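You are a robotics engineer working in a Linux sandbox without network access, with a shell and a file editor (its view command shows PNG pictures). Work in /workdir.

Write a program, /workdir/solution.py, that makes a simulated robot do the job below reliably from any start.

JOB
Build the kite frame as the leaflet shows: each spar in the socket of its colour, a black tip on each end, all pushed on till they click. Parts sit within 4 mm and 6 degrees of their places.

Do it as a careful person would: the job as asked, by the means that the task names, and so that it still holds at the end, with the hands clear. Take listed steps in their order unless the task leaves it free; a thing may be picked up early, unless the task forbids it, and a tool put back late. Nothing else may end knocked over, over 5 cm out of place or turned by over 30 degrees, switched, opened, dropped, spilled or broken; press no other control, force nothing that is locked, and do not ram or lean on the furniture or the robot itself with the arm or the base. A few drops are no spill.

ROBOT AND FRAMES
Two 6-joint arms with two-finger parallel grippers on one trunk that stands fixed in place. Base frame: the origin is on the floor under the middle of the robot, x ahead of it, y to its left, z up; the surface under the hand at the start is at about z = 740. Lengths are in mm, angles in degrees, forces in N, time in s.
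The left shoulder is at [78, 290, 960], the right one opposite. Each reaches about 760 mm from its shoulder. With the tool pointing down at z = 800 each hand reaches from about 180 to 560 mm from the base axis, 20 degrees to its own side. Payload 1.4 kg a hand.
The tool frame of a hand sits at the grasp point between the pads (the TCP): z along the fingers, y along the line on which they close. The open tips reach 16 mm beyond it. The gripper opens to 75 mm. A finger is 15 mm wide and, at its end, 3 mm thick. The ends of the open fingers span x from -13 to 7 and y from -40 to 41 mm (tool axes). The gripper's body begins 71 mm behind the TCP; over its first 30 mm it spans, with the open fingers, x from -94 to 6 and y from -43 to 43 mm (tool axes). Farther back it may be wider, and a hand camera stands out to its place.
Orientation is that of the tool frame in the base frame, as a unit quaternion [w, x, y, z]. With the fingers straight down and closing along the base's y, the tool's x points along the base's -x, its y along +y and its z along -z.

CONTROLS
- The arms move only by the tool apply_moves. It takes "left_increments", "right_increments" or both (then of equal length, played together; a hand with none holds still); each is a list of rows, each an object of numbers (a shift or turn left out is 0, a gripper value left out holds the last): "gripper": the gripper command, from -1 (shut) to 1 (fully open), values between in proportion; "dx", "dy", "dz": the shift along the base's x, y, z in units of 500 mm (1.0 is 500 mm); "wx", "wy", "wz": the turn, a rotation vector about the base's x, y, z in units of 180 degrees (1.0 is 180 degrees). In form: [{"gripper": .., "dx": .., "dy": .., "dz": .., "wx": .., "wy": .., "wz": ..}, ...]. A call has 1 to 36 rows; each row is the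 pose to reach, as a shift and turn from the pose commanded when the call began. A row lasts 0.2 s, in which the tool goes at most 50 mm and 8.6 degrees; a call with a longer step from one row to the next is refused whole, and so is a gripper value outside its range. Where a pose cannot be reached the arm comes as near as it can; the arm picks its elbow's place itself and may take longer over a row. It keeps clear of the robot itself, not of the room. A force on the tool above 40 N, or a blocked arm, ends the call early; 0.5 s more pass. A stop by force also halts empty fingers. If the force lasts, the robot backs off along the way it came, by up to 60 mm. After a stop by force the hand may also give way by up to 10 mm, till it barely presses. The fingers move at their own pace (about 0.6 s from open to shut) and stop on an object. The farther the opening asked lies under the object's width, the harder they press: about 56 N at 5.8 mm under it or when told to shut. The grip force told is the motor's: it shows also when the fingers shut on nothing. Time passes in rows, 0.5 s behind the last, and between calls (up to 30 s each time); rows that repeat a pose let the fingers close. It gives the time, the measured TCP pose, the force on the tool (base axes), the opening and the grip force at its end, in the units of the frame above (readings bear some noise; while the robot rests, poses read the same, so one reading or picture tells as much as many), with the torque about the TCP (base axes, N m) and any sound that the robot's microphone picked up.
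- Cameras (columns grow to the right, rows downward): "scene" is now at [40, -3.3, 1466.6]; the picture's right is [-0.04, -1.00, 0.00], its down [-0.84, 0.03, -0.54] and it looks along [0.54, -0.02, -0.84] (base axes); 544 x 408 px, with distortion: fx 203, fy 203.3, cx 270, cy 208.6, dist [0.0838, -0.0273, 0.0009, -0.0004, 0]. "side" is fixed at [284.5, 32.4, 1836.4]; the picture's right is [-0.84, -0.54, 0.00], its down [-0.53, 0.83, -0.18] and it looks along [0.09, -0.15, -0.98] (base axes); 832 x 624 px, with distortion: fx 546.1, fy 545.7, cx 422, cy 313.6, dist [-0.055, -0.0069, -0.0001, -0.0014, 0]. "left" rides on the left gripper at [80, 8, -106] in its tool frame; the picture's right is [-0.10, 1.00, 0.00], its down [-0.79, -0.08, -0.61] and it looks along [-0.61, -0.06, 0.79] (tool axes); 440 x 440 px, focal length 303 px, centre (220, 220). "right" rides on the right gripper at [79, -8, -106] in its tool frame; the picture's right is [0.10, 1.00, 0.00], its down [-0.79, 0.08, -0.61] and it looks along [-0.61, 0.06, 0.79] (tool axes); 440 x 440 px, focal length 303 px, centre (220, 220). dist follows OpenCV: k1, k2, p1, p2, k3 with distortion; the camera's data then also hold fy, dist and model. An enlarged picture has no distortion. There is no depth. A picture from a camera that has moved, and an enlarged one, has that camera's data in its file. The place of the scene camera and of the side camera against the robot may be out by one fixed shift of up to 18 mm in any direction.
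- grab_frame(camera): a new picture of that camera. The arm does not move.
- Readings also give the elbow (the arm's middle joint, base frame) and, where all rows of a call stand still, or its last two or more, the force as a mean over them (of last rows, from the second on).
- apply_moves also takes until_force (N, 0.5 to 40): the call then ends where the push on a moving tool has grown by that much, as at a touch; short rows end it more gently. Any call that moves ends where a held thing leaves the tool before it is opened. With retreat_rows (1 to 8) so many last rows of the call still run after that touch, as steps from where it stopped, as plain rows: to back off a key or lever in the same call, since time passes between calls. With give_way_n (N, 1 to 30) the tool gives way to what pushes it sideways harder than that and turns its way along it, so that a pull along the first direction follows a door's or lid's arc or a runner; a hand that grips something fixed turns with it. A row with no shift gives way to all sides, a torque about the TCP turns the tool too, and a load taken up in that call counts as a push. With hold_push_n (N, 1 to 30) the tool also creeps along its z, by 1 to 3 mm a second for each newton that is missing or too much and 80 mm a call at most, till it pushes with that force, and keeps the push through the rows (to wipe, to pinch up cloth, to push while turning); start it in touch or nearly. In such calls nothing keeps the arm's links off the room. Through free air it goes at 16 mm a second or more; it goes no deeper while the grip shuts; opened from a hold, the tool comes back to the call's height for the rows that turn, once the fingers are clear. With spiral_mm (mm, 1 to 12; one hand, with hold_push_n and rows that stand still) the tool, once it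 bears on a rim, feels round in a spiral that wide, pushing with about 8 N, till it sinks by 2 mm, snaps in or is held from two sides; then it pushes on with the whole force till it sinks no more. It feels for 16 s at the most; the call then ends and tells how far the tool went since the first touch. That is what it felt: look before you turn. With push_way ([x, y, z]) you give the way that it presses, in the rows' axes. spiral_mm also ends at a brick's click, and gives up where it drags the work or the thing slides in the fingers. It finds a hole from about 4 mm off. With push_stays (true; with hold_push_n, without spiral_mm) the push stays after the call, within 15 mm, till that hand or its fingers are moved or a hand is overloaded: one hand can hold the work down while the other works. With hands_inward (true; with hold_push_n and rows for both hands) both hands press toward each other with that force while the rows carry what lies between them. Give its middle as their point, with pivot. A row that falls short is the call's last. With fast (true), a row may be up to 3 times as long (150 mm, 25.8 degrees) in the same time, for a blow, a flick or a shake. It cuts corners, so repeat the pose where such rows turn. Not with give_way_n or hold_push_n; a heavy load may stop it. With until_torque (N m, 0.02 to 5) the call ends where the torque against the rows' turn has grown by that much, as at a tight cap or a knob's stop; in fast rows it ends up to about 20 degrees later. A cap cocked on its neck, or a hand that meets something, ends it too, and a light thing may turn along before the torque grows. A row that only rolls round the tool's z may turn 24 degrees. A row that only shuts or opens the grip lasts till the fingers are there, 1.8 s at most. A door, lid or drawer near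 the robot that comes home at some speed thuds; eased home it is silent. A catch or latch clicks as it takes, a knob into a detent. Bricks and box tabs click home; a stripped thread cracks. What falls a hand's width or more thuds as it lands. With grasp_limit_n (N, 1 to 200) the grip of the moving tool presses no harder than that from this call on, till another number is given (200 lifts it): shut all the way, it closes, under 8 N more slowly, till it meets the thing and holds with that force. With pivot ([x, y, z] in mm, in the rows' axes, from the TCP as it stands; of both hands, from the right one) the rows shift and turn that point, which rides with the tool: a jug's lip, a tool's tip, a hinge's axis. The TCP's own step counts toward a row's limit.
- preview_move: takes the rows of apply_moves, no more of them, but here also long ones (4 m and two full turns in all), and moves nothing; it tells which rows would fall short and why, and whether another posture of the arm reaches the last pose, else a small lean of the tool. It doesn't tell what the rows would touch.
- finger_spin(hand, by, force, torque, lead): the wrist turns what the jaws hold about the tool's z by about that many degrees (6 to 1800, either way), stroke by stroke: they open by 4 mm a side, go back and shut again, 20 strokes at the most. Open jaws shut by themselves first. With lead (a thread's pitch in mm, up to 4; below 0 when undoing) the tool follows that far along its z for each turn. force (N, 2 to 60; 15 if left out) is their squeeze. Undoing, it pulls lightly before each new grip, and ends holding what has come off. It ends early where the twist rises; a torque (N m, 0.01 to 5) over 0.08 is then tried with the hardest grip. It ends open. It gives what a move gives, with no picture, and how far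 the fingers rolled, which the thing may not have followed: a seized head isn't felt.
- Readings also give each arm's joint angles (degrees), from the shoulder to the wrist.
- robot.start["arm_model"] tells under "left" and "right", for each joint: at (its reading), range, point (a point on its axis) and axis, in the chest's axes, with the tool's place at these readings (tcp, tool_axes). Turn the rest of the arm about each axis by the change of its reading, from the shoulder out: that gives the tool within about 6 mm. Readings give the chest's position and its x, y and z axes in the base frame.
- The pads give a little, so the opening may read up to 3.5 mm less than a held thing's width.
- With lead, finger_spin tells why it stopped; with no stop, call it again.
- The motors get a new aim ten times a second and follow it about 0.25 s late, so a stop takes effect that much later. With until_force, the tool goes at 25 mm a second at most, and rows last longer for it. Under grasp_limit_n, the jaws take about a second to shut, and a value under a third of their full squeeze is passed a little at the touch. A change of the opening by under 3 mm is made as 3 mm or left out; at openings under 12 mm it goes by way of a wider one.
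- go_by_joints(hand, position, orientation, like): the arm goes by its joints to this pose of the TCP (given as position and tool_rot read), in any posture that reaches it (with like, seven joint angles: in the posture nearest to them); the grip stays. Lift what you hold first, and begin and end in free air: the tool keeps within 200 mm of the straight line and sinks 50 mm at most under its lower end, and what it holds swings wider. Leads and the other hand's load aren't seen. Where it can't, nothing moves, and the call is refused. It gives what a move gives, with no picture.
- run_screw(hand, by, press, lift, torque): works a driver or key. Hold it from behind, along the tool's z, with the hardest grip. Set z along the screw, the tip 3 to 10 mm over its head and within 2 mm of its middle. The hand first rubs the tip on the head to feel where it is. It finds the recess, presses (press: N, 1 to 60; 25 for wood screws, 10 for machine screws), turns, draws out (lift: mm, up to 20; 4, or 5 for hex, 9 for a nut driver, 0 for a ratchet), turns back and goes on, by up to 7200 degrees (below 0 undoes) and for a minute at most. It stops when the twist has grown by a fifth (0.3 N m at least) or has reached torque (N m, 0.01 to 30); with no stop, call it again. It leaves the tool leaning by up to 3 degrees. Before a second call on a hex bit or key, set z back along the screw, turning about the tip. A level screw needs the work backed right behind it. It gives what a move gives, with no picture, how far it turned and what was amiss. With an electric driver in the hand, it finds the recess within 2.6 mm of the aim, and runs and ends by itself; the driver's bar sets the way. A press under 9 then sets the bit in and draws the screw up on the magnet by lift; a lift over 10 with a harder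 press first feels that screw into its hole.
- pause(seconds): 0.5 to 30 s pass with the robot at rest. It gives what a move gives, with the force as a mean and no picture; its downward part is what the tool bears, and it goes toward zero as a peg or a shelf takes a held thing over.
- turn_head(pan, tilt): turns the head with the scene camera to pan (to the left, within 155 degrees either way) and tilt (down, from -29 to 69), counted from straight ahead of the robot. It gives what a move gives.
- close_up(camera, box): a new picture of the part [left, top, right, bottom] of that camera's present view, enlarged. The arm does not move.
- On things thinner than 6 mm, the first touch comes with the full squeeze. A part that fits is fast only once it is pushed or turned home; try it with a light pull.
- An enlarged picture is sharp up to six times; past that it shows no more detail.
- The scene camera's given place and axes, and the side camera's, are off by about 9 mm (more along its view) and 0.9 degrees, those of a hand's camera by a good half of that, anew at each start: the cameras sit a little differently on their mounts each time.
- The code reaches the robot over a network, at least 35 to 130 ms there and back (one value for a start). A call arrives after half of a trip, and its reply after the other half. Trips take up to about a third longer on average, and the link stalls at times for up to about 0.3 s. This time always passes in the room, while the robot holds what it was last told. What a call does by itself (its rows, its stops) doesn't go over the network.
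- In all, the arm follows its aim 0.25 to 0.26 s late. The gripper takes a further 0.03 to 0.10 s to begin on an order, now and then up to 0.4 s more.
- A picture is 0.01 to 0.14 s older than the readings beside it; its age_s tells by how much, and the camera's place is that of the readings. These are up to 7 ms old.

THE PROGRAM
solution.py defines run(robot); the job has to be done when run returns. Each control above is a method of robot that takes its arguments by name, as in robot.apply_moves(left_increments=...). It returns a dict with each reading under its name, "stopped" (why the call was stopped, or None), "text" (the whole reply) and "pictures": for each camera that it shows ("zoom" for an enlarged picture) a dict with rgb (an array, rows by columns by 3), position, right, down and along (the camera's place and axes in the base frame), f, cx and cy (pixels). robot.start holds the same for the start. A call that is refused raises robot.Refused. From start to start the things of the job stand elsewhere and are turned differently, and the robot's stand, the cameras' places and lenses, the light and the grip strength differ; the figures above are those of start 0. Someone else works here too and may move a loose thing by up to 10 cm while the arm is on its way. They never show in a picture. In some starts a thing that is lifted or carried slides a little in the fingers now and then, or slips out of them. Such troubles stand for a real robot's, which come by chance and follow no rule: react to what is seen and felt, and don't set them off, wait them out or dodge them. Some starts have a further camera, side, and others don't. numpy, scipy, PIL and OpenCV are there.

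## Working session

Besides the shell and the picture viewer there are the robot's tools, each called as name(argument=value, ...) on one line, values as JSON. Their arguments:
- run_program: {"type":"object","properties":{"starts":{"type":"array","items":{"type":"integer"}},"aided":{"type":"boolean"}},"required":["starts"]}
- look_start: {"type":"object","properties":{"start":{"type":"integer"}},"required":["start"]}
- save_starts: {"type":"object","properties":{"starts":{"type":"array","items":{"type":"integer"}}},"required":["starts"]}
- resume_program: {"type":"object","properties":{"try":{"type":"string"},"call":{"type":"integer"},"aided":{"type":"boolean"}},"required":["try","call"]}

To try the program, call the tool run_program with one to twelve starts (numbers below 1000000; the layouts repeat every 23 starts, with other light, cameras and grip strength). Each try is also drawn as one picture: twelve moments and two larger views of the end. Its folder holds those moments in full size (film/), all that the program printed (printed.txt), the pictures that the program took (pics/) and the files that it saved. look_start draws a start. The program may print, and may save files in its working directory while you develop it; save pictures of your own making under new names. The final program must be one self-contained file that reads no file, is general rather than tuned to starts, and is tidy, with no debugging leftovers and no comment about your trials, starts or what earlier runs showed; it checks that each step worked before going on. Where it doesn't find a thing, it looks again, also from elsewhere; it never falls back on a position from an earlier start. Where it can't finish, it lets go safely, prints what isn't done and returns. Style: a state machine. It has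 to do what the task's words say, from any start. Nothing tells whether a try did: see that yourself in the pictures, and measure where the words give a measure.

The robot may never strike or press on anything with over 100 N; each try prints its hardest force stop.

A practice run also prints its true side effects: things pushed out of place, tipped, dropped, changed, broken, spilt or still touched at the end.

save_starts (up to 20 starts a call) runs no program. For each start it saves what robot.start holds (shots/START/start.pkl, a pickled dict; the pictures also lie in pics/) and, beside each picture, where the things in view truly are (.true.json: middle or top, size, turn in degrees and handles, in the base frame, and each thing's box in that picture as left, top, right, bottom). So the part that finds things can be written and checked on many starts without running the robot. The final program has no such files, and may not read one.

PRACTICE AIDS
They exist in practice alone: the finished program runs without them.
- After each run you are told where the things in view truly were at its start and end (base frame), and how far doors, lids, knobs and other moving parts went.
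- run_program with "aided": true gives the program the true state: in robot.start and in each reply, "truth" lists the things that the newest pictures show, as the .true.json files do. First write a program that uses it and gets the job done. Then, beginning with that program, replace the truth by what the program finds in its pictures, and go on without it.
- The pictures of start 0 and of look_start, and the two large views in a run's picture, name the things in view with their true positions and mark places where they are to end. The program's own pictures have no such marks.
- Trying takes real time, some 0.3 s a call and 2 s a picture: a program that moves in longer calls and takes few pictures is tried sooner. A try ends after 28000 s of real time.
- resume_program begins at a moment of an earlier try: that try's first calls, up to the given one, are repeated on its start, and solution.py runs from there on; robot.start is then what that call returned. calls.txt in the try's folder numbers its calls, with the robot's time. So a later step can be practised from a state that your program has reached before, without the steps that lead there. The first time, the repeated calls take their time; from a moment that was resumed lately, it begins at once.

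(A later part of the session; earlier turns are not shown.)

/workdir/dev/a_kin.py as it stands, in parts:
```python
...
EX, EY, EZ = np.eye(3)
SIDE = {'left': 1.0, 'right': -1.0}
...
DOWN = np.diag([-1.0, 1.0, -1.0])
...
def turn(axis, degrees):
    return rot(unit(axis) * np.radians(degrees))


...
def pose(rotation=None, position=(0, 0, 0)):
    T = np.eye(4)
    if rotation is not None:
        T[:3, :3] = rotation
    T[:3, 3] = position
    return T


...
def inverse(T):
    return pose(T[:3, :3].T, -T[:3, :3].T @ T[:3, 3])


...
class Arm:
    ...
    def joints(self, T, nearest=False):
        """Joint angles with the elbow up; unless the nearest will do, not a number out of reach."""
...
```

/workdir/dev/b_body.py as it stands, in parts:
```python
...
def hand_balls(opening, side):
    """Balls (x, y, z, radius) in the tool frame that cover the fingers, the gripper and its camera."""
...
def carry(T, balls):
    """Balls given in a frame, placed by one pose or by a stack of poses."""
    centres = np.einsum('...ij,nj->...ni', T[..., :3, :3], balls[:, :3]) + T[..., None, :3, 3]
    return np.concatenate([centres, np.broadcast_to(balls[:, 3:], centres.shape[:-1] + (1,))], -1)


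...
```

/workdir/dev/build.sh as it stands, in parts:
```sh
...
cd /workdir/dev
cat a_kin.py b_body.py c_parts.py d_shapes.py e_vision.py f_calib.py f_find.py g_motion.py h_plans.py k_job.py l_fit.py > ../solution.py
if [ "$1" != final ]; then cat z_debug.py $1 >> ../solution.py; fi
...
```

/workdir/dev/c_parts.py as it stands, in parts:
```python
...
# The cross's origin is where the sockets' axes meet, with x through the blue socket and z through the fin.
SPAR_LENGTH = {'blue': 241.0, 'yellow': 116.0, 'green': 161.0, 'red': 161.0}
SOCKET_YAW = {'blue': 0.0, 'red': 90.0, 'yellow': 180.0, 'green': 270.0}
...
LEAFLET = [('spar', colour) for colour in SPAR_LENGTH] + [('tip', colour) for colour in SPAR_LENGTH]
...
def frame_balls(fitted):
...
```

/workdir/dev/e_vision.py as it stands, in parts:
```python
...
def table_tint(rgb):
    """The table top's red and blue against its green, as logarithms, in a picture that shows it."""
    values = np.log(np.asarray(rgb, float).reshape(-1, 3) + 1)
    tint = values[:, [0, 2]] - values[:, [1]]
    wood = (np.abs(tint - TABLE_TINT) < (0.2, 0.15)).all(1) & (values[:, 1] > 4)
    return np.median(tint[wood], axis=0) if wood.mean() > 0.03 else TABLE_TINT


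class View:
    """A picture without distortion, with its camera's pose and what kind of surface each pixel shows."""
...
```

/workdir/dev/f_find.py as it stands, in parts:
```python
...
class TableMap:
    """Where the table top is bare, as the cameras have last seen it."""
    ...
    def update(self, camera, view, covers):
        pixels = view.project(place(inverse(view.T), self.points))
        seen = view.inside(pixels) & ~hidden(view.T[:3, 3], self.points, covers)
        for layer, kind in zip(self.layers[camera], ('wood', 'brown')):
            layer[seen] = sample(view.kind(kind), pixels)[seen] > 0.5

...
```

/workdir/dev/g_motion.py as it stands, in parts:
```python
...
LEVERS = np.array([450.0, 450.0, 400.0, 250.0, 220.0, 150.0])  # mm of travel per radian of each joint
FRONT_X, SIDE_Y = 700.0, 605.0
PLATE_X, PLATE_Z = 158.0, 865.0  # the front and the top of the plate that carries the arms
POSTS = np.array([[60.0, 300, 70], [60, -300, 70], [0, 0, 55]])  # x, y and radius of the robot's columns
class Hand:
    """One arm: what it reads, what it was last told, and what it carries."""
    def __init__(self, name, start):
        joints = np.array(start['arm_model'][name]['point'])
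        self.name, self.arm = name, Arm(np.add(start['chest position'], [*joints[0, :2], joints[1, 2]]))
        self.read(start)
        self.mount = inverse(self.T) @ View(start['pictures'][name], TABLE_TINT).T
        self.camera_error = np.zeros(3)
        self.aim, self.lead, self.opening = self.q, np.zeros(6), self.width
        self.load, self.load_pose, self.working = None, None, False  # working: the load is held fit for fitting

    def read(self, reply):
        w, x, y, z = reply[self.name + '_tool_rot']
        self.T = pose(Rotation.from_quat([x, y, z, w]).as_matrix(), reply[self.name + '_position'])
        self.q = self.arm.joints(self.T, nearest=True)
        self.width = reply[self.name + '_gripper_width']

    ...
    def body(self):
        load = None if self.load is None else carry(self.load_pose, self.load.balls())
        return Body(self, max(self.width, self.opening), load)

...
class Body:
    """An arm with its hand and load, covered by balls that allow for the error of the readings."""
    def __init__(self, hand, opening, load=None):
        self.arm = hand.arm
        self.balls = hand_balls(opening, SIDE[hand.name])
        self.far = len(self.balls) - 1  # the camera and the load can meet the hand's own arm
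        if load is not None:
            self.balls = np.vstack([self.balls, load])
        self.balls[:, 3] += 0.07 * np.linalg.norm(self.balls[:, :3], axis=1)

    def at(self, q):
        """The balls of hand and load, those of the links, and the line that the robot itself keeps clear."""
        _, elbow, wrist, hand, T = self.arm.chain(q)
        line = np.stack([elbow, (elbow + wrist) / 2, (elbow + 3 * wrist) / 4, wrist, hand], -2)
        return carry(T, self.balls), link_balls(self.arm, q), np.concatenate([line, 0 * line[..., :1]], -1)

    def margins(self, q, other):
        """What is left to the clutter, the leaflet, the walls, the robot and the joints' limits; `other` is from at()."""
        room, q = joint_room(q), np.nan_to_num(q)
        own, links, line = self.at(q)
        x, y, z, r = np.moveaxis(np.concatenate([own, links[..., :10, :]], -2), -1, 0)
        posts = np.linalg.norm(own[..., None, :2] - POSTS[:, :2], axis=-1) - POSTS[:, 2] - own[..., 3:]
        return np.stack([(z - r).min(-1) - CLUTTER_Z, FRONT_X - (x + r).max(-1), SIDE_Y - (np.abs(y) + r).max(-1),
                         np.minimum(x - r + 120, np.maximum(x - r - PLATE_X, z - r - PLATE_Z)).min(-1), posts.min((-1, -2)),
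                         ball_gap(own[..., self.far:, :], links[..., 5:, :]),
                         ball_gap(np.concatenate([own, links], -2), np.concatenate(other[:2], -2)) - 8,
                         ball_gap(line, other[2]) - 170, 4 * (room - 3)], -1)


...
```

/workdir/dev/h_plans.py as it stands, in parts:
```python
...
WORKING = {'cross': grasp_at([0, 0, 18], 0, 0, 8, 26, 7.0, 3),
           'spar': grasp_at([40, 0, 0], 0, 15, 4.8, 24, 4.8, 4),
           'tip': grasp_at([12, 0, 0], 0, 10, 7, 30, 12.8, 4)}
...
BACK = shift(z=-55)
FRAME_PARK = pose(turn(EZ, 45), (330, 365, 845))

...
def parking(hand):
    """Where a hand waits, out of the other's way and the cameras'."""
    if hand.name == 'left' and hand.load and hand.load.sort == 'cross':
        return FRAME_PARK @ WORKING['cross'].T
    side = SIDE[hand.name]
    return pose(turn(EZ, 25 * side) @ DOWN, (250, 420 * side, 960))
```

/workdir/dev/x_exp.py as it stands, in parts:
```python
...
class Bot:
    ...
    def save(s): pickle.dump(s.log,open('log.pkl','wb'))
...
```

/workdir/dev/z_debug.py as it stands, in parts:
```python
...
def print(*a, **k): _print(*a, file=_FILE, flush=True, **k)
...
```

```bash
cd /workdir/dev; cat t12.py t25.py mock.py lg.sh vlib.py
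```

```text
# offline posture optimiser on the production models
exec(open('/workdir/dev/vlib.py').read())
st=pickle.load(open('shots/3/start.pkl','rb')); HL,HR=Hand('left',st),Hand('right',st)
def ffq(arm,q,F,P):
    sh,el,wr,ha,T=arm.chain(q)
    ac=np.stack([-np.sin(q[:,0]),np.cos(q[:,0]),0*q[:,0]],-1)
    fi=(axis_turns(2,q[:,0])@axis_turns(1,q[:,1]+q[:,2]+q[:,3]))[...,0]
    ax=np.stack([0*ac+EZ,ac,ac,ac,fi,T[:,:3,2]],1); pt=np.stack([0*ac+arm.base,sh,el,wr,ha,ha],1)
    return (ax*np.cross(P[:,None]-pt,F[:,None])).sum(-1)/STIFFNESS
def raygap(c,P,balls):
    d=P-c; L=np.linalg.norm(d,axis=-1,keepdims=True); u=d/L
    v=balls[...,:3]-c[:,None]; t=np.clip((v*u[:,None]).sum(-1),25,L-12)
    return (np.linalg.norm(v-t[...,None]*u[:,None],axis=-1)-balls[...,3]).min(1)
FMAX=float(os.environ.get('FMAX',24))
def margins(x,step):
    sort,col=step; N=len(x); r=np.radians(x[:,3:])
    F=np.tile(np.eye(4),(N,1,1)); F[:,:3,:3]=axis_turns(2,r[:,0])@axis_turns(1,r[:,1])@axis_turns(0,r[:,2])@turn(EZ,-SOCKET_YAW[col]); F[:,:3,3]=x[:,:3]
    Ro=np.tile(np.eye(4),(N,1,1)); Ro[:,:3,:3]=axis_turns(0,r[:,3]); S=F@seat_in_frame(sort,col); P=S@Ro; u=S[:,:3,0]; M=S[:,:3,3]
    fitted=LEAFLET[:LEAFLET.index(step)]; H=WORKING['cross'].T; G=WORKING[sort].T
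    part=Part(col if sort=='spar' else 'tip',np.zeros(3))
    BH=Body(HL,7,carry(inverse(H),frame_balls(fitted))); BI=Body(HR,13,carry(inverse(G),part.balls())); BO=Body(HR,30)
    home=P@shift(-16)@G; look=(home if sort=='spar' else P@shift(8)@G)@shift(z=-55); out=P@shift(12)@G
    TI=[home,out,look,out@shift(z=-55),home@shift(z=-55)]
    qH=HL.arm.joints(F@H); qI=[HR.arm.joints(T) for T in TI]; m={}
    qHf=qH+ffq(HL.arm,qH,FMAX*u,M); qIf=qI[0]+ffq(HR.arm,qI[0],-FMAX*u,M)
    m['jH']=joint_room(qH)-4; m['jI']=np.min([joint_room(q) for q in qI],0)-8; m['jF']=np.minimum(joint_room(qHf)+3,joint_room(qIf))
    qH,qHf,qIf=[np.nan_to_num(q) for q in (qH,qHf,qIf)]; qI=[np.nan_to_num(q) for q in qI]
    hb=carry(F@H,hand_balls(8,1)); fb=carry(F,frame_balls(fitted)); oH,lH,kH=BH.at(qH); Hall=np.concatenate([hb,lH],1)
    ib=hand_balls(26,-1); body=ib[np.r_[4:9,13:len(ib)]]; g=[];gf=[];room=[]
    for T,q in zip(TI,qI):
        o,l,k=BI.at(q); pb=carry(T@inverse(G),part.balls()[1:]); g.append(ball_gap(np.concatenate([carry(T,ib),l,pb],1),Hall))
        gf.append(ball_gap(np.concatenate([carry(T,body),l],1),fb))
        mm=BI.margins(q,BH.at(qH)); room.append(mm[:,:6].min(1))
    m['look']=BI.margins(qI[2],BH.at(qH))[:,6]+18
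    m['hands']=np.min(g,0)*.8; m['frame']=np.min(gf,0)
    room.append(BH.margins(qH,BI.at(qI[0]))[:,:6].min(1)); m['room']=np.min(room,0)*.7+10
    m['wrist']=(np.minimum(ball_gap(kH,BI.at(qI[0])[2])-25,ball_gap(BH.at(qHf)[2],BI.at(qIf)[2]))-155)*.5
    def core(h,q): return np.concatenate([carry(h.arm.tool(q),hand_balls(5,SIDE[h.name])[18:]),link_balls(h.arm,q)[:,:8]],1)
    g=[]; a0,b0=core(HL,qH),core(HR,qI[0]); pl=[]
    for k in (.25,.45,.65,.82,1):
        ql,qr=qH+k*(qHf-qH),qI[0]+k*(qIf-qI[0]); a,b=core(HL,ql),core(HR,qr); g+=[ball_gap(a,b),ball_gap(a,b0),ball_gap(a0,b)]
    m['pass']=(np.min(g,0)-4)*.7
    m['plate']=np.minimum(Body(HR,5).margins(qIf,BH.at(qH))[:,3:6].min(1),Body(HL,5).margins(qHf,BI.at(qI[0]))[:,3:6].min(1))*.7+3
    cI=(P@shift(6)@G@np.array([80,-8,-106,1.]))[:,:3]; cL=(look@np.array([80,-8,-106,1.]))[:,:3]
    m['see']=np.minimum(raygap(cI,M-6*u,hb),raygap(cL,M-8*u,hb))*1.5+5
    m['_ffmm']=np.maximum(np.linalg.norm(HL.arm.tool(qHf)[:,:3,3]-(F@H)[:,:3,3],axis=1),np.linalg.norm(HR.arm.tool(qIf)[:,:3,3]-home[:,:3,3],axis=1))
    m['_down']=np.degrees(np.arccos(-unit(M-cI)[:,2]))
    return m
def score(x,step):
    m=margins(x,step); v=np.nan_to_num(np.array([a for k,a in m.items() if k[0]!='_']),nan=-100)
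    return -4*np.log(np.exp(-np.clip(v,-300,40)/4).sum(0))-.03*(x[:,2]-800)-.03*(abs(x[:,4])+abs(x[:,5]))-.01*m['_ffmm']-.06*np.maximum(m["_down"],50)
LO=np.array([300,-200,790,-180,-90,-110,-180.]); HI=np.array([620,380,1100,180,90,110,180.])
def solve(step,seed=0,n=100,it=60):
    r=np.random.default_rng(seed); X=r.uniform(LO,HI,(3000,7)); X[:15]=np.clip(np.array(POSTURES[step])+r.normal(size=(15,7))*[40,40,20,12,8,8,12],LO,HI)
    S=score(X,step); k=np.argsort(-S)[:n]; X,S=X[k],S[k]
    for i in range(it):
        a,b,d=(X[r.integers(0,n,n)] for _ in range(3)); best=X[np.argsort(-S)[r.integers(0,max(3,n//5),n)]]
        Y=X+.6*(best-X)+.6*(b-d); Y=np.where(r.random((n,7))<.9,Y,X); Y=np.clip(Y,LO,HI); T=score(Y,step)
        w=T>S; X[w]=Y[w]; S[w]=T[w]
    return X[S.argmax()]
def show(step,x): print(step,'%.1f'%score(x[None],step)[0],tuple(np.round(x).astype(int).tolist()),' '.join(f'{k}={v[0]:.0f}' for k,v in margins(x[None],step).items()),flush=True)
if __name__=='__main__':
  for step in [tuple(a.split(':')) for a in sys.argv[1:]] or LEAFLET:
    show(step,np.array(POSTURES[step],float))
    for seed in range(2): show(step,solve(step,seed))
exec(open('/workdir/dev/vlib.py').read())
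st=pickle.load(open('shots/3/start.pkl','rb')); HL,HR=Hand('left',st),Hand('right',st)
def rep(step):
    F,P=posture(*step); s=''
    for h,T,d in ((HR,P@WORKING[step[0]].T,-18),(HL,F@WORKING['cross'].T,18)):
        q=h.arm.joints(T); J=h.arm.jacobian(q); dq=h.arm.joints(shift(*(d*P[:3,0]))@T)-q
        Jp=P[:3,:3].T@(J[:3]+np.cross(J[3:].T,P[:3,3]-T[:3,3]).T); db=abs(DEAD_BAND); E=Jp*-np.clip(dq,-db,db)
        s+=f" | {h.name} dq {np.degrees(dq).round(1)} err {E.sum(1).round(1)} rms {np.sqrt((E[1:]**2).sum()):.1f}"
    print(step,s)
for s in LEAFLET: rep(s)
# kinematic dry run of the whole job on the saved layouts, with vision replaced by the truth
import sys,os,pickle,json,glob,time
src=''.join(open(f'/workdir/dev/{f}.py').read() for f in 'a_kin b_body c_parts d_shapes e_vision f_calib f_find g_motion h_plans k_job l_fit'.split())
exec(src); np.set_printoptions(precision=0,suppress=True,linewidth=200)
class Refused(Exception): pass
def layout(i):
    th={}
    for f in glob.glob(f'/workdir/shots/{i}/pics/*.true.json'):
        for t in json.load(open(f))['things']: th[(t['name'],tuple(t['centre']))]=t
    return list(th.values())
class Mock:
    Refused=Refused
    def __init__(s,i,rng=None):
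        s.start=pickle.load(open(f'/workdir/shots/{i}/start.pkl','rb')); s.r=dict(s.start); s.n=s.pics=s.rows=0; s.things=[]; s.rests=[]; s.held={}; s.min={}
        s.T={h:Hand(h,s.start).T for h in SIDE}
        for t in layout(i):
            c=np.array(t['centre']); n=t['name']
            if n=='centre cross': s.things.append(['cross',pose(turn(EZ,t['yaw']),c-[0,0,7])])
            elif n=='spar tip': s.things.append(['tip',pose(turn(EZ,t['yaw']+90),c)@shift(-13)])
            elif n.endswith(' spar'): s.things.append([n.split()[0],pose(turn(EZ,t['yaw']+90),c)@shift(-t['size'][2]/2)])
            elif n in('spar rest','tip board'): s.rests.append((pose(turn(EZ,t['yaw']),c),np.array(t['size'])/2))
    def apply_moves(s,**k):
        s.n+=1
        for key,rows in k.items():
            h=key.split('_')[0]; T0=P=s.T[h]; assert 1<=len(rows)<=36; s.rows+=len(rows)
            for r in rows:
                T=nudged(T0,np.array([r[a] for a in('dx','dy','dz','wx','wy','wz')])*np.repeat([500,np.pi],3)); d,a=pose_gap(T,P); P=T
                if d>50 or a>8.6: raise Refused(f'step {d:.0f} {a:.1f}')
                assert -1<=r['gripper']<=1
            s.T[h]=T; w=(r['gripper']+1)*37.5
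            if h in s.held:
                t,rel,wd=s.held[h]; t[1]=T@rel
                if w>1: del s.held[h]
                else: w=wd
            elif w<1:
                t=min(s.things,key=lambda t:np.linalg.norm(place(t[1],[{'cross':0,'tip':13}.get(t[0],50),0,0])-T[:3,3])); w=s.job.grasp.width; s.held[h]=(t,inverse(T)@t[1],w)
            q=Rotation.from_matrix(T[:3,:3]).as_quat(); s.r.update({h+'_position':T[:3,3],h+'_tool_rot':np.roll(q,1),h+'_gripper_width':w})
        s.r.update(text='',stopped=None); return s.r
    def close_up(s,camera,box): s.pics+=1; return dict(pictures={'zoom':s.start['pictures'][camera]})
    def grab_frame(s,camera): s.pics+=1; return dict(pictures=s.start['pictures'])
def track(view,shape,expected,spread,tilt,others=()):
    name=next(k for k,v in SHAPES.items() if v is shape)
    if name=='end': return Fit(expected,None,1.)
    T=min((t[1] for t in M.things if t[0]==name),key=lambda T:np.linalg.norm(T[:3,3]-expected[:3,3]))
    return Fit(T,None,1.)
def sightings(view,covers): return [(t[0],place(t[1],SORTS[t[0] if t[0] in SORTS else 'spar'].middle)) for t in M.things if not any(t is v[0] for v in M.held.values())]
def camera_error(*a): return np.zeros(3)
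def upd(self,camera,view,covers):
    P=self.points; L=self.layers['x']; L[0]=(P[...,0]>EDGE)&(P[...,0]<720)&(abs(P[...,1])<590)
    for T,h in M.rests: L[1]|=(abs(place(inverse(T),P))[...,:2]<h[:2]+4).all(-1)
TableMap.update=upd
def insert(self):
    t=M.held['right'][0]; M.things=[x for x in M.things if x is not t]; return self.release
Job.insert=insert
EDGE=int(os.environ.get('EDGE',260)); V=os.environ.get('V')
_lay=Job.lay;_pick=Job.pick
def lay(self):
    p=self.hand.load; r=_lay(self); room=self.table.room(self.distances(p),carry(p.T,p.balls())); M.log.append(f'({p.spot[0]:.0f},{p.spot[1]:.0f})r{room:.0f}'); return r
def pick(self):
    g=self.grasp; M.log.append(f"{self.hand.name[0].upper()}:{self.part.name[:3]}"+('' if g is WORKING[self.part.sort] else f"/{angle_between(g.T[:3,2],-EZ):.0f}{'b' if g.width==12.8 else ''}")); return _pick(self)
Job.lay=lay;Job.pick=pick
if __name__=='__main__':
  for i in map(int,sys.argv[1:]):
    M=Mock(i); M.log=[]; t=time.time(); M.job=Job(M); M.job.run(); print(i,M.n,'calls',M.pics,'pics',M.rows,'rows %.0fs'%(time.time()-t),' '.join(M.log),flush=True)
#!/bin/bash
# compact log: lg.sh RUN
cat /workdir/runs/$1*/log.txt | grep -v '^      v[0-9]* [a-z]* 0.[6789]' | grep -v '^    \(grasp\|width\|laid\|at\) \|\] plan \|\] scan\|heard: snap.\]$' | cut -c1-${2:-140}
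import json,pickle,glob,time,sys,os
for f in ('a_kin','b_body','c_parts','d_shapes','e_vision','f_calib','f_find','g_motion','h_plans'): exec(open(f'/workdir/dev/{f}.py').read())
from PIL import Image
np.set_printoptions(precision=2,suppress=True,linewidth=200)
def loadpic(f):
    d=json.load(open(f[:-4]+'.json')); d['rgb']=np.array(Image.open(f).convert('RGB')); return d
def draw(view,items,others=(),s=2,gam=.7):
    im=cv2.resize(((view.rgb/255)**gam*255).astype(np.uint8),None,fx=s,fy=s,interpolation=cv2.INTER_CUBIC)
    C=inverse(view.T)
    for shape,T,col in items:
        o=Outline(view,shape,C@T,[(a,C@b) for a,b in others]); px,n=o.seen(view,C@T)
        for p,k in zip(px,o.outer):
            cv2.circle(im,tuple(int(round(x)) for x in ((p+.5)*s-.5)*4),4,col if k else (255,255,0),-1,cv2.LINE_AA,2)
    return im
def sheet(ims,cols,f='/workdir/pics/m.png'):
    h=max(i.shape[0] for i in ims); w=max(i.shape[1] for i in ims); M=np.zeros((h*-(-len(ims)//cols),w*cols,3),np.uint8)
    for k,i in enumerate(ims): M[k//cols*h:k//cols*h+i.shape[0],k%cols*w:k%cols*w+i.shape[1]]=i
    Image.fromarray(M).save(f)
def toolT(r,h):
    q=r[h+'_tool_rot']; return pose(Rotation.from_quat([q[1],q[2],q[3],q[0]]).as_matrix(),r[h+'_position'])
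def dirn(a): return turn(EZ,a)@EX
def resid(v,shape,T,others=(),acc=None):
    """per-edge residual in mm (outward positive), keyed by (kind,s,r,rim/side)"""
    C=inverse(v.T); Tc=C@T; o=Outline(v,shape,Tc,[(a,C@b) for a,b in others])
    tg,n,c=find_edges(v,o,Tc,5); px,_=o.seen(v,Tc); m=((tg-px)*n).sum(1)*place(Tc,o.points)[:,2]/v.f
    acc={} if acc is None else acc
    for p,t,k,mi,ci,ou in zip(o.points,o.tangents,o.kinds,m,c,o.outer):
        if ci<.3: continue
        if shape is SHAPES['cross']:
            R=turn(EZ,-SOCKET_YAW[k]); p=R@p; t=R@t
        r=np.hypot(p[1],p[2])
        key=(str(k),'rim',round(p[0],1),round(r,1),bool(ou)) if abs(t[0])<1e-3 else (str(k),'side',int(p[0]//8*8),round(r*2)/2,bool(ou))
        acc.setdefault(key,[]).append(mi)
    return acc
def presid(acc):
    for k in sorted(acc):
        if len(acc[k])>3: print('   ',[x if not isinstance(x,np.floating) else float(x) for x in k],len(acc[k]),'%.2f +- %.2f'%(np.median(acc[k]),np.std(acc[k])))
def runpic(run,n):
    """picture number n of a run, with the readings before it"""
    log=pickle.load(open(f'/workdir/runs/{run}/log.pkl','rb')); f=glob.glob(f'/workdir/runs/{run}/pics/{n:03d}_*.png')[0]
    return loadpic(f),log
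def loadrun(run):
    d=pickle.load(open(glob.glob(f'/workdir/runs/{run}*/tracks.pkl')[0],'rb')); return d['views'],d['tracks']
def mkview(v):
    rgb=cv2.imdecode(v['png'],1); R=v['T'][:3,:3]
    return View(dict(rgb=rgb,right=R[:,0],down=R[:,1],along=R[:,2],position=v['T'][:3,3],f=v['f'],cx=v['centre'][0],cy=v['centre'][1]),v['tint'])
def oth(t): return [(SHAPES[n] if isinstance(n,str) else finger_shape(n),T) for n,T in t['others']]
def showv(V,TR,ns,cols=3,s=1,raw=False):
    ims=[]
    for n in ns:
        v=mkview(V[n]); im=None; ts=[t for t in TR if t['view']==n]
        if len(ts)>3: ts=[max(ts,key=lambda t:t['support'])]
        im=cv2.resize(((v.rgb/255)**.7*255).astype(np.uint8),None,fx=s,fy=s,interpolation=cv2.INTER_CUBIC); C=inverse(v.T)
        for t in ([] if raw else ts):
            o=Outline(v,SHAPES[t['name']],C@t['T'],[(a,C@b) for a,b in oth(t)]); px,_=o.seen(v,C@t['T'])
            for p,k in zip(px,o.outer): cv2.circle(im,tuple(int(round(x)) for x in ((p+.5)*s-.5)*4),3,(255,0,255) if k else (0,255,255),-1,cv2.LINE_AA,2)
        cv2.putText(im,f"v{n} "+' '.join('%.2f'%t['support'] for t in ts),(3,14),0,.5,(255,255,255),1); ims.append(im)
    sheet(ims,cols)
```

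```bash
cd /workdir; ls runs | tail -8; ls runs/027_start14; ls shots/14/pics; python3 -c "
from PIL import Image
a=Image.open('shots/14/pics/000_scene.png').resize((816,612)); b=Image.open('start0/pics/000_side.png')
M=Image.new('RGB',(816+832,624)); M.paste(a,(0,0)); M.paste(b,(816,0)); M.save('pics/m.png')"
```

```text
025_start0
026_start0
027_start0
027_start10
027_start14
027_start3
027_start5
027_start7
calls.txt
film
film.png
job_0_survey.pkl
job_101_choose.pkl
job_109_choose.pkl
job_113_choose.pkl
job_128_choose.pkl
job_136_present.pkl
job_156_choose.pkl
job_160_choose.pkl
job_175_choose.pkl
job_183_present.pkl
job_239_present.pkl
job_26_choose.pkl
job_29_choose.pkl
job_307_present.pkl
job_32_choose.pkl
job_330_present.pkl
job_365_choose.pkl
job_369_choose.pkl
job_377_choose.pkl
job_386_present.pkl
job_40_choose.pkl
job_426_present.pkl
job_478_present.pkl
job_48_choose.pkl
job_51_choose.pkl
job_527_present.pkl
job_581_present.pkl
job_59_choose.pkl
job_638_present.pkl
job_66_choose.pkl
job_691_present.pkl
job_70_choose.pkl
job_738_present.pkl
job_791_present.pkl
job_85_choose.pkl
job_94_choose.pkl
log.txt
pics
printed.txt
solution.py
start.pkl
tracks.pkl
000_left.json
000_left.png
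000_left.true.json
000_right.json
000_right.png
000_right.true.json
000_scene.json
000_scene.png
000_scene.true.json
000_side.json
000_side.png
000_side.true.json
```

View /workdir/pics/m.png

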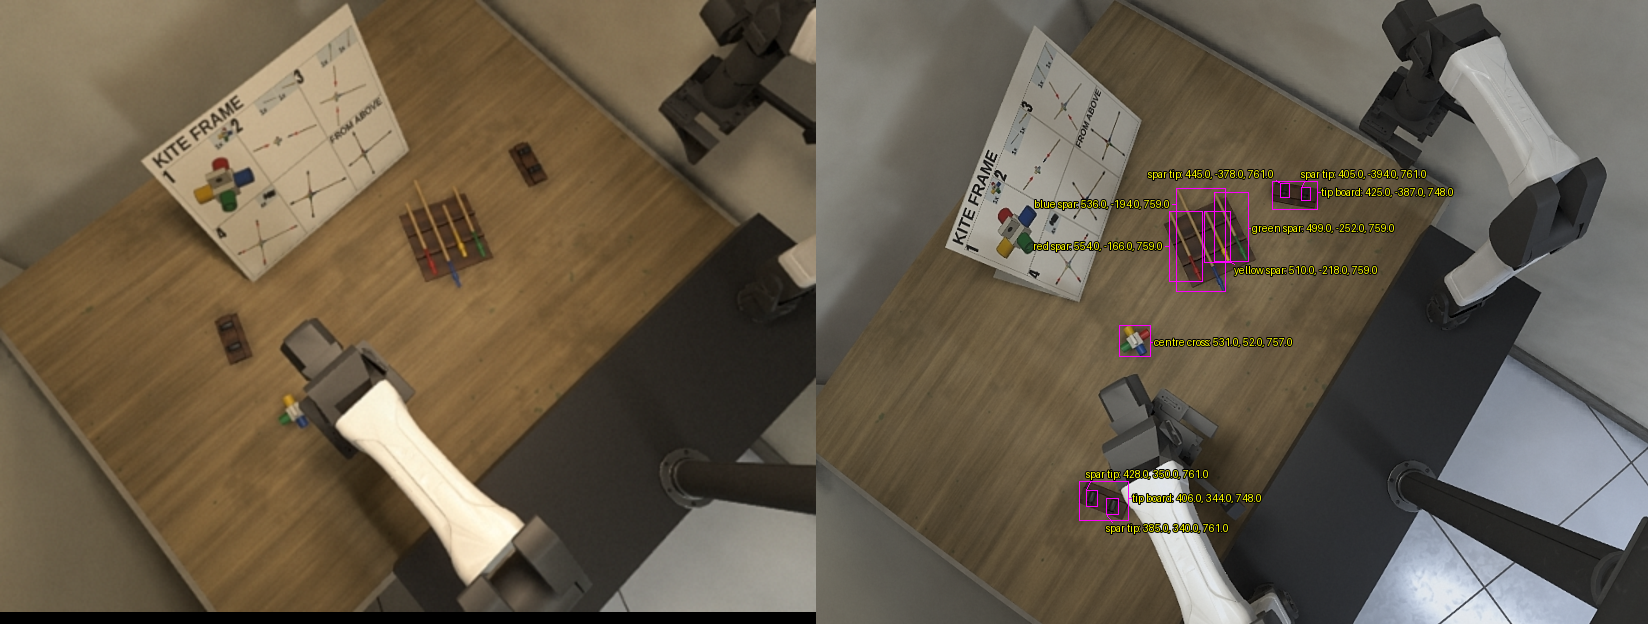

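```bash
cd /workdir/dev; python3 - <<'E'
import re
def sub(f,a,b,n=1):
    s=open(f).read(); assert s.count(a)>=1,(f,a); open(f,'w').write(s.replace(a,b) if n==0 else s.replace(a,b,n))
sub('g_motion.py',"FRONT_X, SIDE_Y = 700.0, 605.0\n","FRONT_X, NEAREST_WALL = 700.0, 480.0\n")
sub('g_motion.py',"        self.camera_error = np.zeros(3)\n","        self.camera_error, self.wall = np.zeros(3), NEAREST_WALL\n")
sub('g_motion.py',"        self.arm = hand.arm\n        self.balls","        self.arm, self.side, self.wall = hand.arm, SIDE[hand.name], hand.wall\n        self.balls")
sub('g_motion.py',"hand_balls(opening, SIDE[hand.name])\n        self.far","hand_balls(opening, self.side)\n        self.far")
sub('g_motion.py',"FRONT_X - (x + r).max(-1), SIDE_Y - (np.abs(y) + r).max(-1),\n","FRONT_X - (x + r).max(-1),\n                         (np.where(y * self.side > 0, self.wall, NEAREST_WALL) - np.abs(y) - r).min(-1),\n")
E
cat > t27.py <<'E'
exec(open('/workdir/dev/vlib.py').read())
st=pickle.load(open('shots/3/start.pkl','rb')); HL,HR=Hand('left',st),Hand('right',st)
for y in (340,370,400,420,450):
  for yaw in (25,0,-20):
    T=pose(turn(EZ,yaw)@DOWN,(250,y,960)); b=Body(HL,75); q=HL.arm.joints(T); m=b.margins(q,Body(HR,75).at(HR.q)); print(y,yaw,'extent %.0f'%(480-m[2]),m.round(0))
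for yaw in (45,35,25):
    b=Body(HL,7,carry(inverse(WORKING['cross'].T),frame_balls(LEAFLET))); q=HL.arm.joints(pose(turn(EZ,yaw),(330,300,845))@WORKING['cross'].T); m=b.margins(q,Body(HR,75).at(HR.q)); print('frame',yaw,'extent-y %.0f'%(480-m[2]-300),m.round(0))
# walls as the map shows them
for i in range(23):
    st=pickle.load(open(f'shots/{i}/start.pkl','rb')); tm=TableMap(); hs=[Hand(n,st) for n in SIDE]
    cov=np.vstack([b for h in hs for b in h.body().at(h.q)[:2]])+[0,0,0,20]; s=''
    for c,p in st['pictures'].items():
        if c in SIDE: continue
        K=np.array([[p['f'],0,p['cx']],[0,p.get('fy',p['f']),p['cy']],[0,0,1]]); p=dict(p); p['rgb']=cv2.undistort(np.asarray(p['rgb']),K,np.array(p.get('dist',np.zeros(5)),float))
        tm.update(c,View(p,table_tint(p['rgb'])),cov)
        cnt=tm.layers[c][0][30:130].sum(0); ys=tm.points[0,:,1]; s+=f' {c}: '+' '.join(f'{ys[cnt>k].min():.0f}..{ys[cnt>k].max():.0f}' for k in (5,25))
    print(i,s)
E
cd /workdir; export OMP_NUM_THREADS=1 OPENBLAS_NUM_THREADS=1; python3 dev/t27.py
```

```text
340 25 extent 442 [161. 331.  38.  76.   8.  28. 494. 448.  55.]
340 0 extent 415 [161. 327.  65.  82.  14.  34. 495. 449.  55.]
340 -20 extent 409 [161. 329.  71.  76.  36.  58. 495. 449.  54.]
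370 25 extent 472 [161. 332.   8.  76.  15.  31. 494. 448.  56.]
370 0 extent 445 [161. 328.  35.  82.  30.  47. 494. 448.  55.]
370 -20 extent 439 [161. 330.  41.  76.  55.  75. 494. 448.  55.]
400 25 extent 502 [161. 332. -22.  76.  29.  39. 499. 453.  56.]
400 0 extent 475 [161. 329.   5.  82.  50.  62. 497. 451.  56.]
400 -20 extent 469 [161. 331.  11.  76.  77.  88. 495. 449.  56.]
420 25 extent 522 [161. 332. -42.  76.  41.  46. 504. 458.  57.]
420 0 extent 495 [161. 331. -15.  82.  65.  74. 501. 455.  56.]
420 -20 extent 489 [161. 332.  -9.  76.  93.  93. 497. 451.  56.]
450 25 extent 552 [161. 332. -72.  76.  62.  59. 515. 469.  56.]
450 0 extent 525 [161. 333. -45.  82.  89.  82. 509. 463.  57.]
450 -20 extent 519 [161. 334. -39.  76. 113.  96. 503. 457.  57.]
frame 45 extent-y 211 [ 37. 159. -31.  23.  99. 102. 473. 457. 135.]
frame 35 extent-y 177 [ 37. 130.   3.  43.  88.  93. 486. 456. 134.]
frame 25 extent-y 185 [ 37. 107.  -5.  31.  69.  83. 477. 455. 134.]
0  scene: -560..480 -560..440 side: -600..565 -595..565
1  scene: -560..650 -560..605 side: -100..585 -65..555
2  scene: -650..495 -650..495 side: -650..650 -650..505
3  scene: -565..600 -565..600 side: -575..650 -575..595
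4  scene: -450..650 -450..650 side: -455..650 -455..650
5  scene: -575..605 -570..605 side: -575..650 -570..620
6  scene: -600..555 -600..555 side: -620..525 -620..500
7  scene: -630..650 -625..625 side: -600..650 -600..650
8  scene: 135..650 175..640 side: -465..650 -465..650
9  scene: -610..560 -610..560 side: -620..650 -620..650
10  scene: -650..550 -650..515 side: -620..620 -620..555
11  scene: -575..570 -575..570 side: -590..645 -590..585
12  scene: -650..485 -650..460 side: -650..445 -650..440
13  scene: -575..595 -575..590 side: -550..650 -550..650
14  scene: -490..650 -490..650 side: -470..650 -470..650
15  scene: -580..580 -580..575 side: -575..650 -575..580
16  scene: -485..650 -485..650 side: -475..650 -475..650
17  scene: -640..540 -640..535 side: -625..575 -625..540
18  scene: -585..650 -585..570 side: -570..490 -570..470
19  scene: -470..650 -470..650 side: -465..650 -460..650
20  scene: -580..650 -580..640 side: -490..625 -440..625
21  scene: -535..635 -535..630 side: -525..650 -525..640
22  scene: -620..650 -555..530 side: -635..650 -635..540
```

```bash
cd /workdir; python3 -c "
from PIL import Image
import pickle,numpy as np
M=Image.new('RGB',(544*3,408*2))
for k,i in enumerate((8,1,20,22,7,18)):
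    M.paste(Image.open(f'shots/{i}/pics/000_scene.png').resize((544,408)),(k%3*544,k//3*408))
M.save('pics/m.png')
for i in range(23):
    s=pickle.load(open(f'shots/{i}/start.pkl','rb')); p=s['pictures']['scene']; print(i,np.round(p['position']),np.round(p['along'],2),round(p['f']),p['rgb'].shape,[v for k,v in s.items() if 'head' in k],'side' in s['pictures'])
"
```

```text
0 [  40.   -3. 1467.] [ 0.54 -0.02 -0.84] 203 (408, 544, 3) [[-2.2, 57.5]] True
1 [ 647.   51. 1851.] [-0.23  0.01 -0.97] 399 (408, 544, 3) [] True
2 [ 259.   49. 1824.] [ 0.19 -0.11 -0.98] 440 (408, 544, 3) [] True
3 [ 244.  -38. 1791.] [ 0.25  0.03 -0.97] 434 (408, 544, 3) [] True
4 [ 131.   85. 2033.] [ 0.35  0.   -0.94] 547 (408, 544, 3) [] True
5 [ 219.  -36. 1780.] [ 0.25 -0.01 -0.97] 404 (408, 544, 3) [] True
6 [ 377.    7. 1832.] [ 0.09 -0.12 -0.99] 389 (408, 544, 3) [] True
7 [ 141.  126. 2163.] [ 0.25 -0.1  -0.96] 547 (408, 544, 3) [] True
8 [  52.  629. 1506.] [ 0.43 -0.58 -0.7 ] 406 (408, 544, 3) [] True
9 [ 276.  -93. 1848.] [ 0.26  0.18 -0.95] 407 (408, 544, 3) [] True
10 [ 164.  238. 2137.] [ 0.19 -0.23 -0.95] 547 (408, 544, 3) [] True
11 [ 167. -194. 1791.] [ 0.26  0.21 -0.94] 405 (408, 544, 3) [] True
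12 [  38.  -15. 1466.] [ 0.53 -0.09 -0.84] 238 (408, 544, 3) [[-9.8, 57.6]] True
13 [ 218.  110. 1774.] [ 0.27 -0.18 -0.95] 436 (408, 544, 3) [] True
14 [ 279.  289. 1755.] [ 0.19 -0.17 -0.97] 360 (408, 544, 3) [] True
15 [ 158.  -46. 1817.] [ 0.29  0.09 -0.95] 399 (408, 544, 3) [] True
16 [ 137. -173. 2118.] [ 0.24  0.19 -0.95] 490 (408, 544, 3) [] True
17 [ 233.  177. 1738.] [ 0.18 -0.22 -0.96] 384 (408, 544, 3) [] True
18 [ 407.   -8. 1850.] [ 0.17  0.07 -0.98] 406 (408, 544, 3) [] True
19 [ 332.   36. 1816.] [ 0.19 -0.02 -0.98] 422 (408, 544, 3) [] True
20 [ 579.  175. 1877.] [-0.13 -0.08 -0.99] 406 (408, 544, 3) [] True
21 [ 293.  112. 1861.] [ 0.16 -0.11 -0.98] 426 (408, 544, 3) [] True
22 [ 176. -505. 1655.] [ 0.37  0.49 -0.79] 446 (408, 544, 3) [] True
```

View /workdir/pics/m.png

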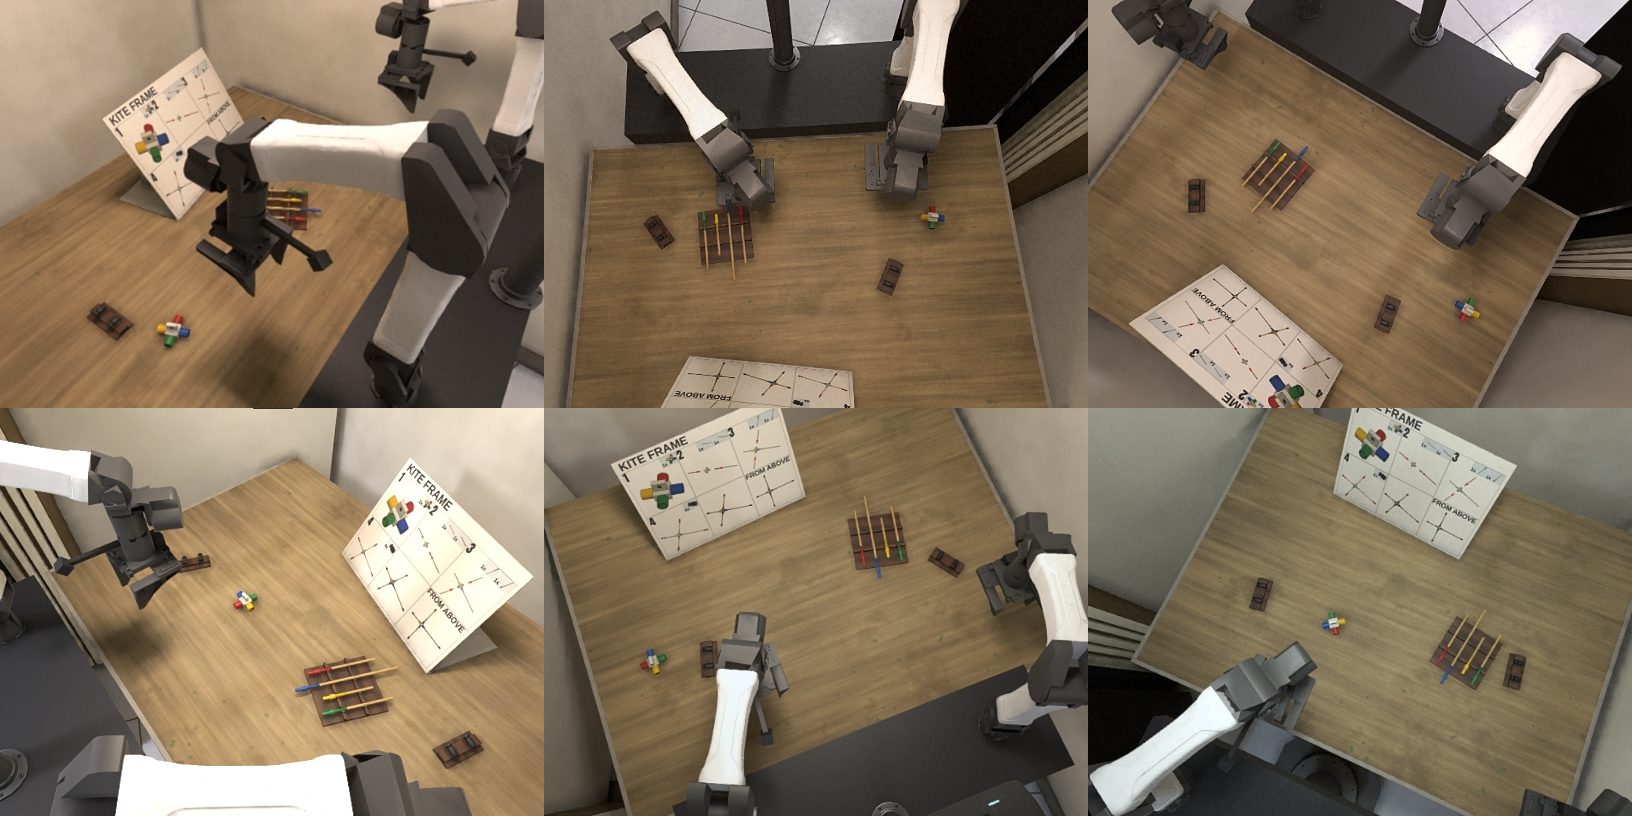

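```bash
cd /workdir/dev; python3 - <<'E'
def sub(f,a,b,n=1):
    s=open(f).read(); assert s.count(a)>=1,(f,a); open(f,'w').write(s.replace(a,b) if n==0 else s.replace(a,b,n))
sub('h_plans.py',"FRAME_PARK = pose(turn(EZ, 45), (330, 365, 845))","FRAME_PARK = pose(turn(EZ, 35), (330, 305, 845))")
sub('h_plans.py',"pose(turn(EZ, 25 * side) @ DOWN, (250, 420 * side, 960))","pose(turn(EZ, -10 * side) @ DOWN, (250, 400 * side, 960))")
sub('c_parts.py',"SPAR_LENGTH = {'blue': 241.0, 'yellow': 116.0,","SPAR_LENGTH = {'yellow': 116.0, 'blue': 241.0,")
E
cd /workdir; export OMP_NUM_THREADS=1 OPENBLAS_NUM_THREADS=1; python3 - <<'E'
import glob,json,numpy as np
for i in range(23):
    th={}
    for f in glob.glob(f'shots/{i}/pics/*.true.json'):
        for t in json.load(open(f))['things']: th[(t['name'],tuple(t['centre']))]=t
    ys=sorted((t['centre'][1],t['name'],t['centre'][0]) for t in th.values() if t['name'] not in('spar rest','tip board'))
    print(i,ys[0],ys[-1])
E
(python3 dev/t12.py spar:yellow tip:yellow tip:green spar:green > /tmp/a.txt &  python3 dev/t12.py spar:blue spar:red tip:blue tip:red > /tmp/b.txt; wait); cat /tmp/a.txt /tmp/b.txt
```

```text
0 (-394.0, 'spar tip', 405.0) (350.0, 'spar tip', 428.0)
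1 (-389.0, 'spar tip', 387.0) (388.0, 'centre cross', 412.0)
2 (-429.0, 'spar tip', 509.0) (293.0, 'spar tip', 622.0)
3 (-265.0, 'spar tip', 478.0) (425.0, 'spar tip', 682.0)
4 (-257.0, 'spar tip', 598.0) (397.0, 'spar tip', 585.0)
5 (-396.0, 'spar tip', 446.0) (366.0, 'spar tip', 440.0)
6 (-446.0, 'spar tip', 560.0) (283.0, 'spar tip', 620.0)
7 (-426.0, 'spar tip', 472.0) (402.0, 'centre cross', 514.0)
8 (-264.0, 'spar tip', 418.0) (460.0, 'spar tip', 614.0)
9 (-387.0, 'spar tip', 603.0) (279.0, 'spar tip', 627.0)
10 (-410.0, 'spar tip', 482.0) (227.0, 'centre cross', 575.0)
11 (-413.0, 'spar tip', 542.0) (403.0, 'spar tip', 508.0)
12 (-455.0, 'spar tip', 472.0) (244.0, 'centre cross', 418.0)
13 (-349.0, 'spar tip', 675.0) (397.0, 'spar tip', 405.0)
14 (-281.0, 'spar tip', 553.0) (410.0, 'spar tip', 634.0)
15 (-402.0, 'spar tip', 637.0) (369.0, 'spar tip', 583.0)
16 (-305.0, 'spar tip', 460.0) (449.0, 'spar tip', 634.0)
17 (-422.0, 'spar tip', 466.0) (267.0, 'spar tip', 507.0)
18 (-354.0, 'spar tip', 607.0) (378.0, 'spar tip', 569.0)
19 (-151.0, 'spar tip', 485.0) (429.0, 'spar tip', 528.0)
20 (-328.0, 'spar tip', 621.0) (474.0, 'centre cross', 515.0)
21 (-328.0, 'spar tip', 579.0) (363.0, 'spar tip', 677.0)
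22 (-452.0, 'spar tip', 694.0) (346.0, 'spar tip', 505.0)
('spar', 'yellow') 7.9 (500, 260, 886, -86, -13, 6, 80) jH=24 jI=25 jF=31 look=35 hands=24 frame=49 room=47 wrist=59 pass=23 plate=30 see=40 _ffmm=160 _down=89
('spar', 'yellow') 11.8 (487, 186, 837, -91, -31, 0, 85) jH=28 jI=31 jF=33 look=34 hands=24 frame=49 room=33 wrist=64 pass=28 plate=31 see=41 _ffmm=146 _down=88
('spar', 'yellow') 11.8 (489, 175, 839, -91, -32, -1, 85) jH=28 jI=32 jF=33 look=34 hands=24 frame=49 room=34 wrist=64 pass=28 plate=33 see=41 _ffmm=146 _down=88
('tip', 'yellow') -48.4 (467, 278, 959, -88, -16, 19, 69) jH=28 jI=29 jF=35 look=46 hands=64 frame=31 room=-35 wrist=71 pass=43 plate=31 see=176 _ffmm=150 _down=96
('tip', 'yellow') 8.7 (489, 199, 919, -94, -21, 12, 72) jH=25 jI=26 jF=32 look=46 hands=67 frame=31 room=25 wrist=72 pass=41 plate=40 see=178 _ffmm=137 _down=94
('tip', 'yellow') 7.0 (470, 204, 948, -91, -27, 13, 74) jH=24 jI=28 jF=31 look=46 hands=68 frame=31 room=29 wrist=71 pass=45 plate=28 see=178 _ffmm=149 _down=98
('tip', 'green') 20.2 (346, 145, 852, -40, -5, -1, 53) jH=35 jI=40 jF=42 look=43 hands=80 frame=31 room=36 wrist=61 pass=40 plate=52 see=202 _ffmm=195 _down=59
('tip', 'green') 20.3 (348, 152, 847, -40, -4, 0, 53) jH=35 jI=39 jF=40 look=43 hands=79 frame=31 room=37 wrist=60 pass=39 plate=51 see=202 _ffmm=196 _down=59
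('tip', 'green') 20.2 (347, 148, 850, -40, -4, 0, 53) jH=35 jI=39 jF=41 look=43 hands=79 frame=31 room=37 wrist=60 pass=40 plate=51 see=202 _ffmm=196 _down=59
('spar', 'green') 10.5 (432, 64, 832, -51, -9, 0, 61) jH=33 jI=35 jF=43 look=35 hands=19 frame=37 room=30 wrist=42 pass=26 plate=38 see=32 _ffmm=198 _down=65
('spar', 'green') 10.5 (447, 80, 827, -52, -11, 1, 62) jH=37 jI=35 jF=43 look=34 hands=19 frame=34 room=30 wrist=43 pass=27 plate=41 see=32 _ffmm=199 _down=67
('spar', 'green') 10.5 (439, 73, 829, -52, -10, 1, 62) jH=35 jI=34 jF=42 look=34 hands=19 frame=35 room=31 wrist=42 pass=27 plate=39 see=32 _ffmm=198 _down=66
('spar', 'blue') 12.3 (305, 44, 844, -30, -2, -52, 99) jH=31 jI=40 jF=34 look=34 hands=22 frame=49 room=25 wrist=54 pass=30 plate=44 see=43 _ffmm=124 _down=50
('spar', 'blue') 13.4 (315, 18, 843, -32, -4, -51, 98) jH=33 jI=39 jF=35 look=34 hands=22 frame=49 room=33 wrist=53 pass=30 plate=45 see=43 _ffmm=126 _down=50
('spar', 'blue') 13.4 (315, 19, 843, -32, -4, -51, 98) jH=33 jI=39 jF=35 look=34 hands=22 frame=49 room=33 wrist=53 pass=30 plate=45 see=43 _ffmm=126 _down=50
('spar', 'red') 6.6 (315, 14, 931, -24, -7, -57, 109) jH=28 jI=35 jF=31 look=30 hands=19 frame=30 room=29 wrist=62 pass=36 plate=37 see=41 _ffmm=158 _down=56
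('spar', 'red') 6.7 (300, 16, 931, -24, -5, -57, 109) jH=27 jI=34 jF=30 look=30 hands=19 frame=30 room=30 wrist=62 pass=37 plate=36 see=41 _ffmm=155 _down=55
('spar', 'red') 6.7 (301, 21, 930, -25, -6, -56, 109) jH=28 jI=34 jF=30 look=30 hands=19 frame=31 room=30 wrist=63 pass=37 plate=37 see=41 _ffmm=156 _down=57
('tip', 'blue') 19.6 (356, 120, 847, -56, -6, 2, 44) jH=34 jI=39 jF=47 look=38 hands=73 frame=31 room=33 wrist=44 pass=37 plate=57 see=203 _ffmm=198 _down=54
('tip', 'blue') 20.0 (345, 144, 846, -50, -4, 2, 46) jH=34 jI=40 jF=43 look=38 hands=74 frame=31 room=36 wrist=42 pass=37 plate=53 see=204 _ffmm=199 _down=55
('tip', 'blue') 20.0 (345, 143, 846, -50, -4, 3, 45) jH=34 jI=40 jF=43 look=38 hands=74 frame=31 room=36 wrist=42 pass=37 plate=53 see=204 _ffmm=199 _down=55
('tip', 'red') 15.6 (355, -100, 909, -36, -18, -35, 87) jH=36 jI=36 jF=36 look=41 hands=76 frame=31 room=35 wrist=64 pass=37 plate=43 see=199 _ffmm=225 _down=65
('tip', 'red') 16.1 (359, -96, 901, -36, -16, -29, 79) jH=37 jI=37 jF=36 look=41 hands=66 frame=31 room=38 wrist=53 pass=32 plate=43 see=186 _ffmm=226 _down=62
('tip', 'red') 16.1 (359, -95, 901, -36, -16, -29, 79) jH=37 jI=37 jF=36 look=42 hands=66 frame=31 room=38 wrist=53 pass=33 plate=43 see=186 _ffmm=225 _down=62
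```

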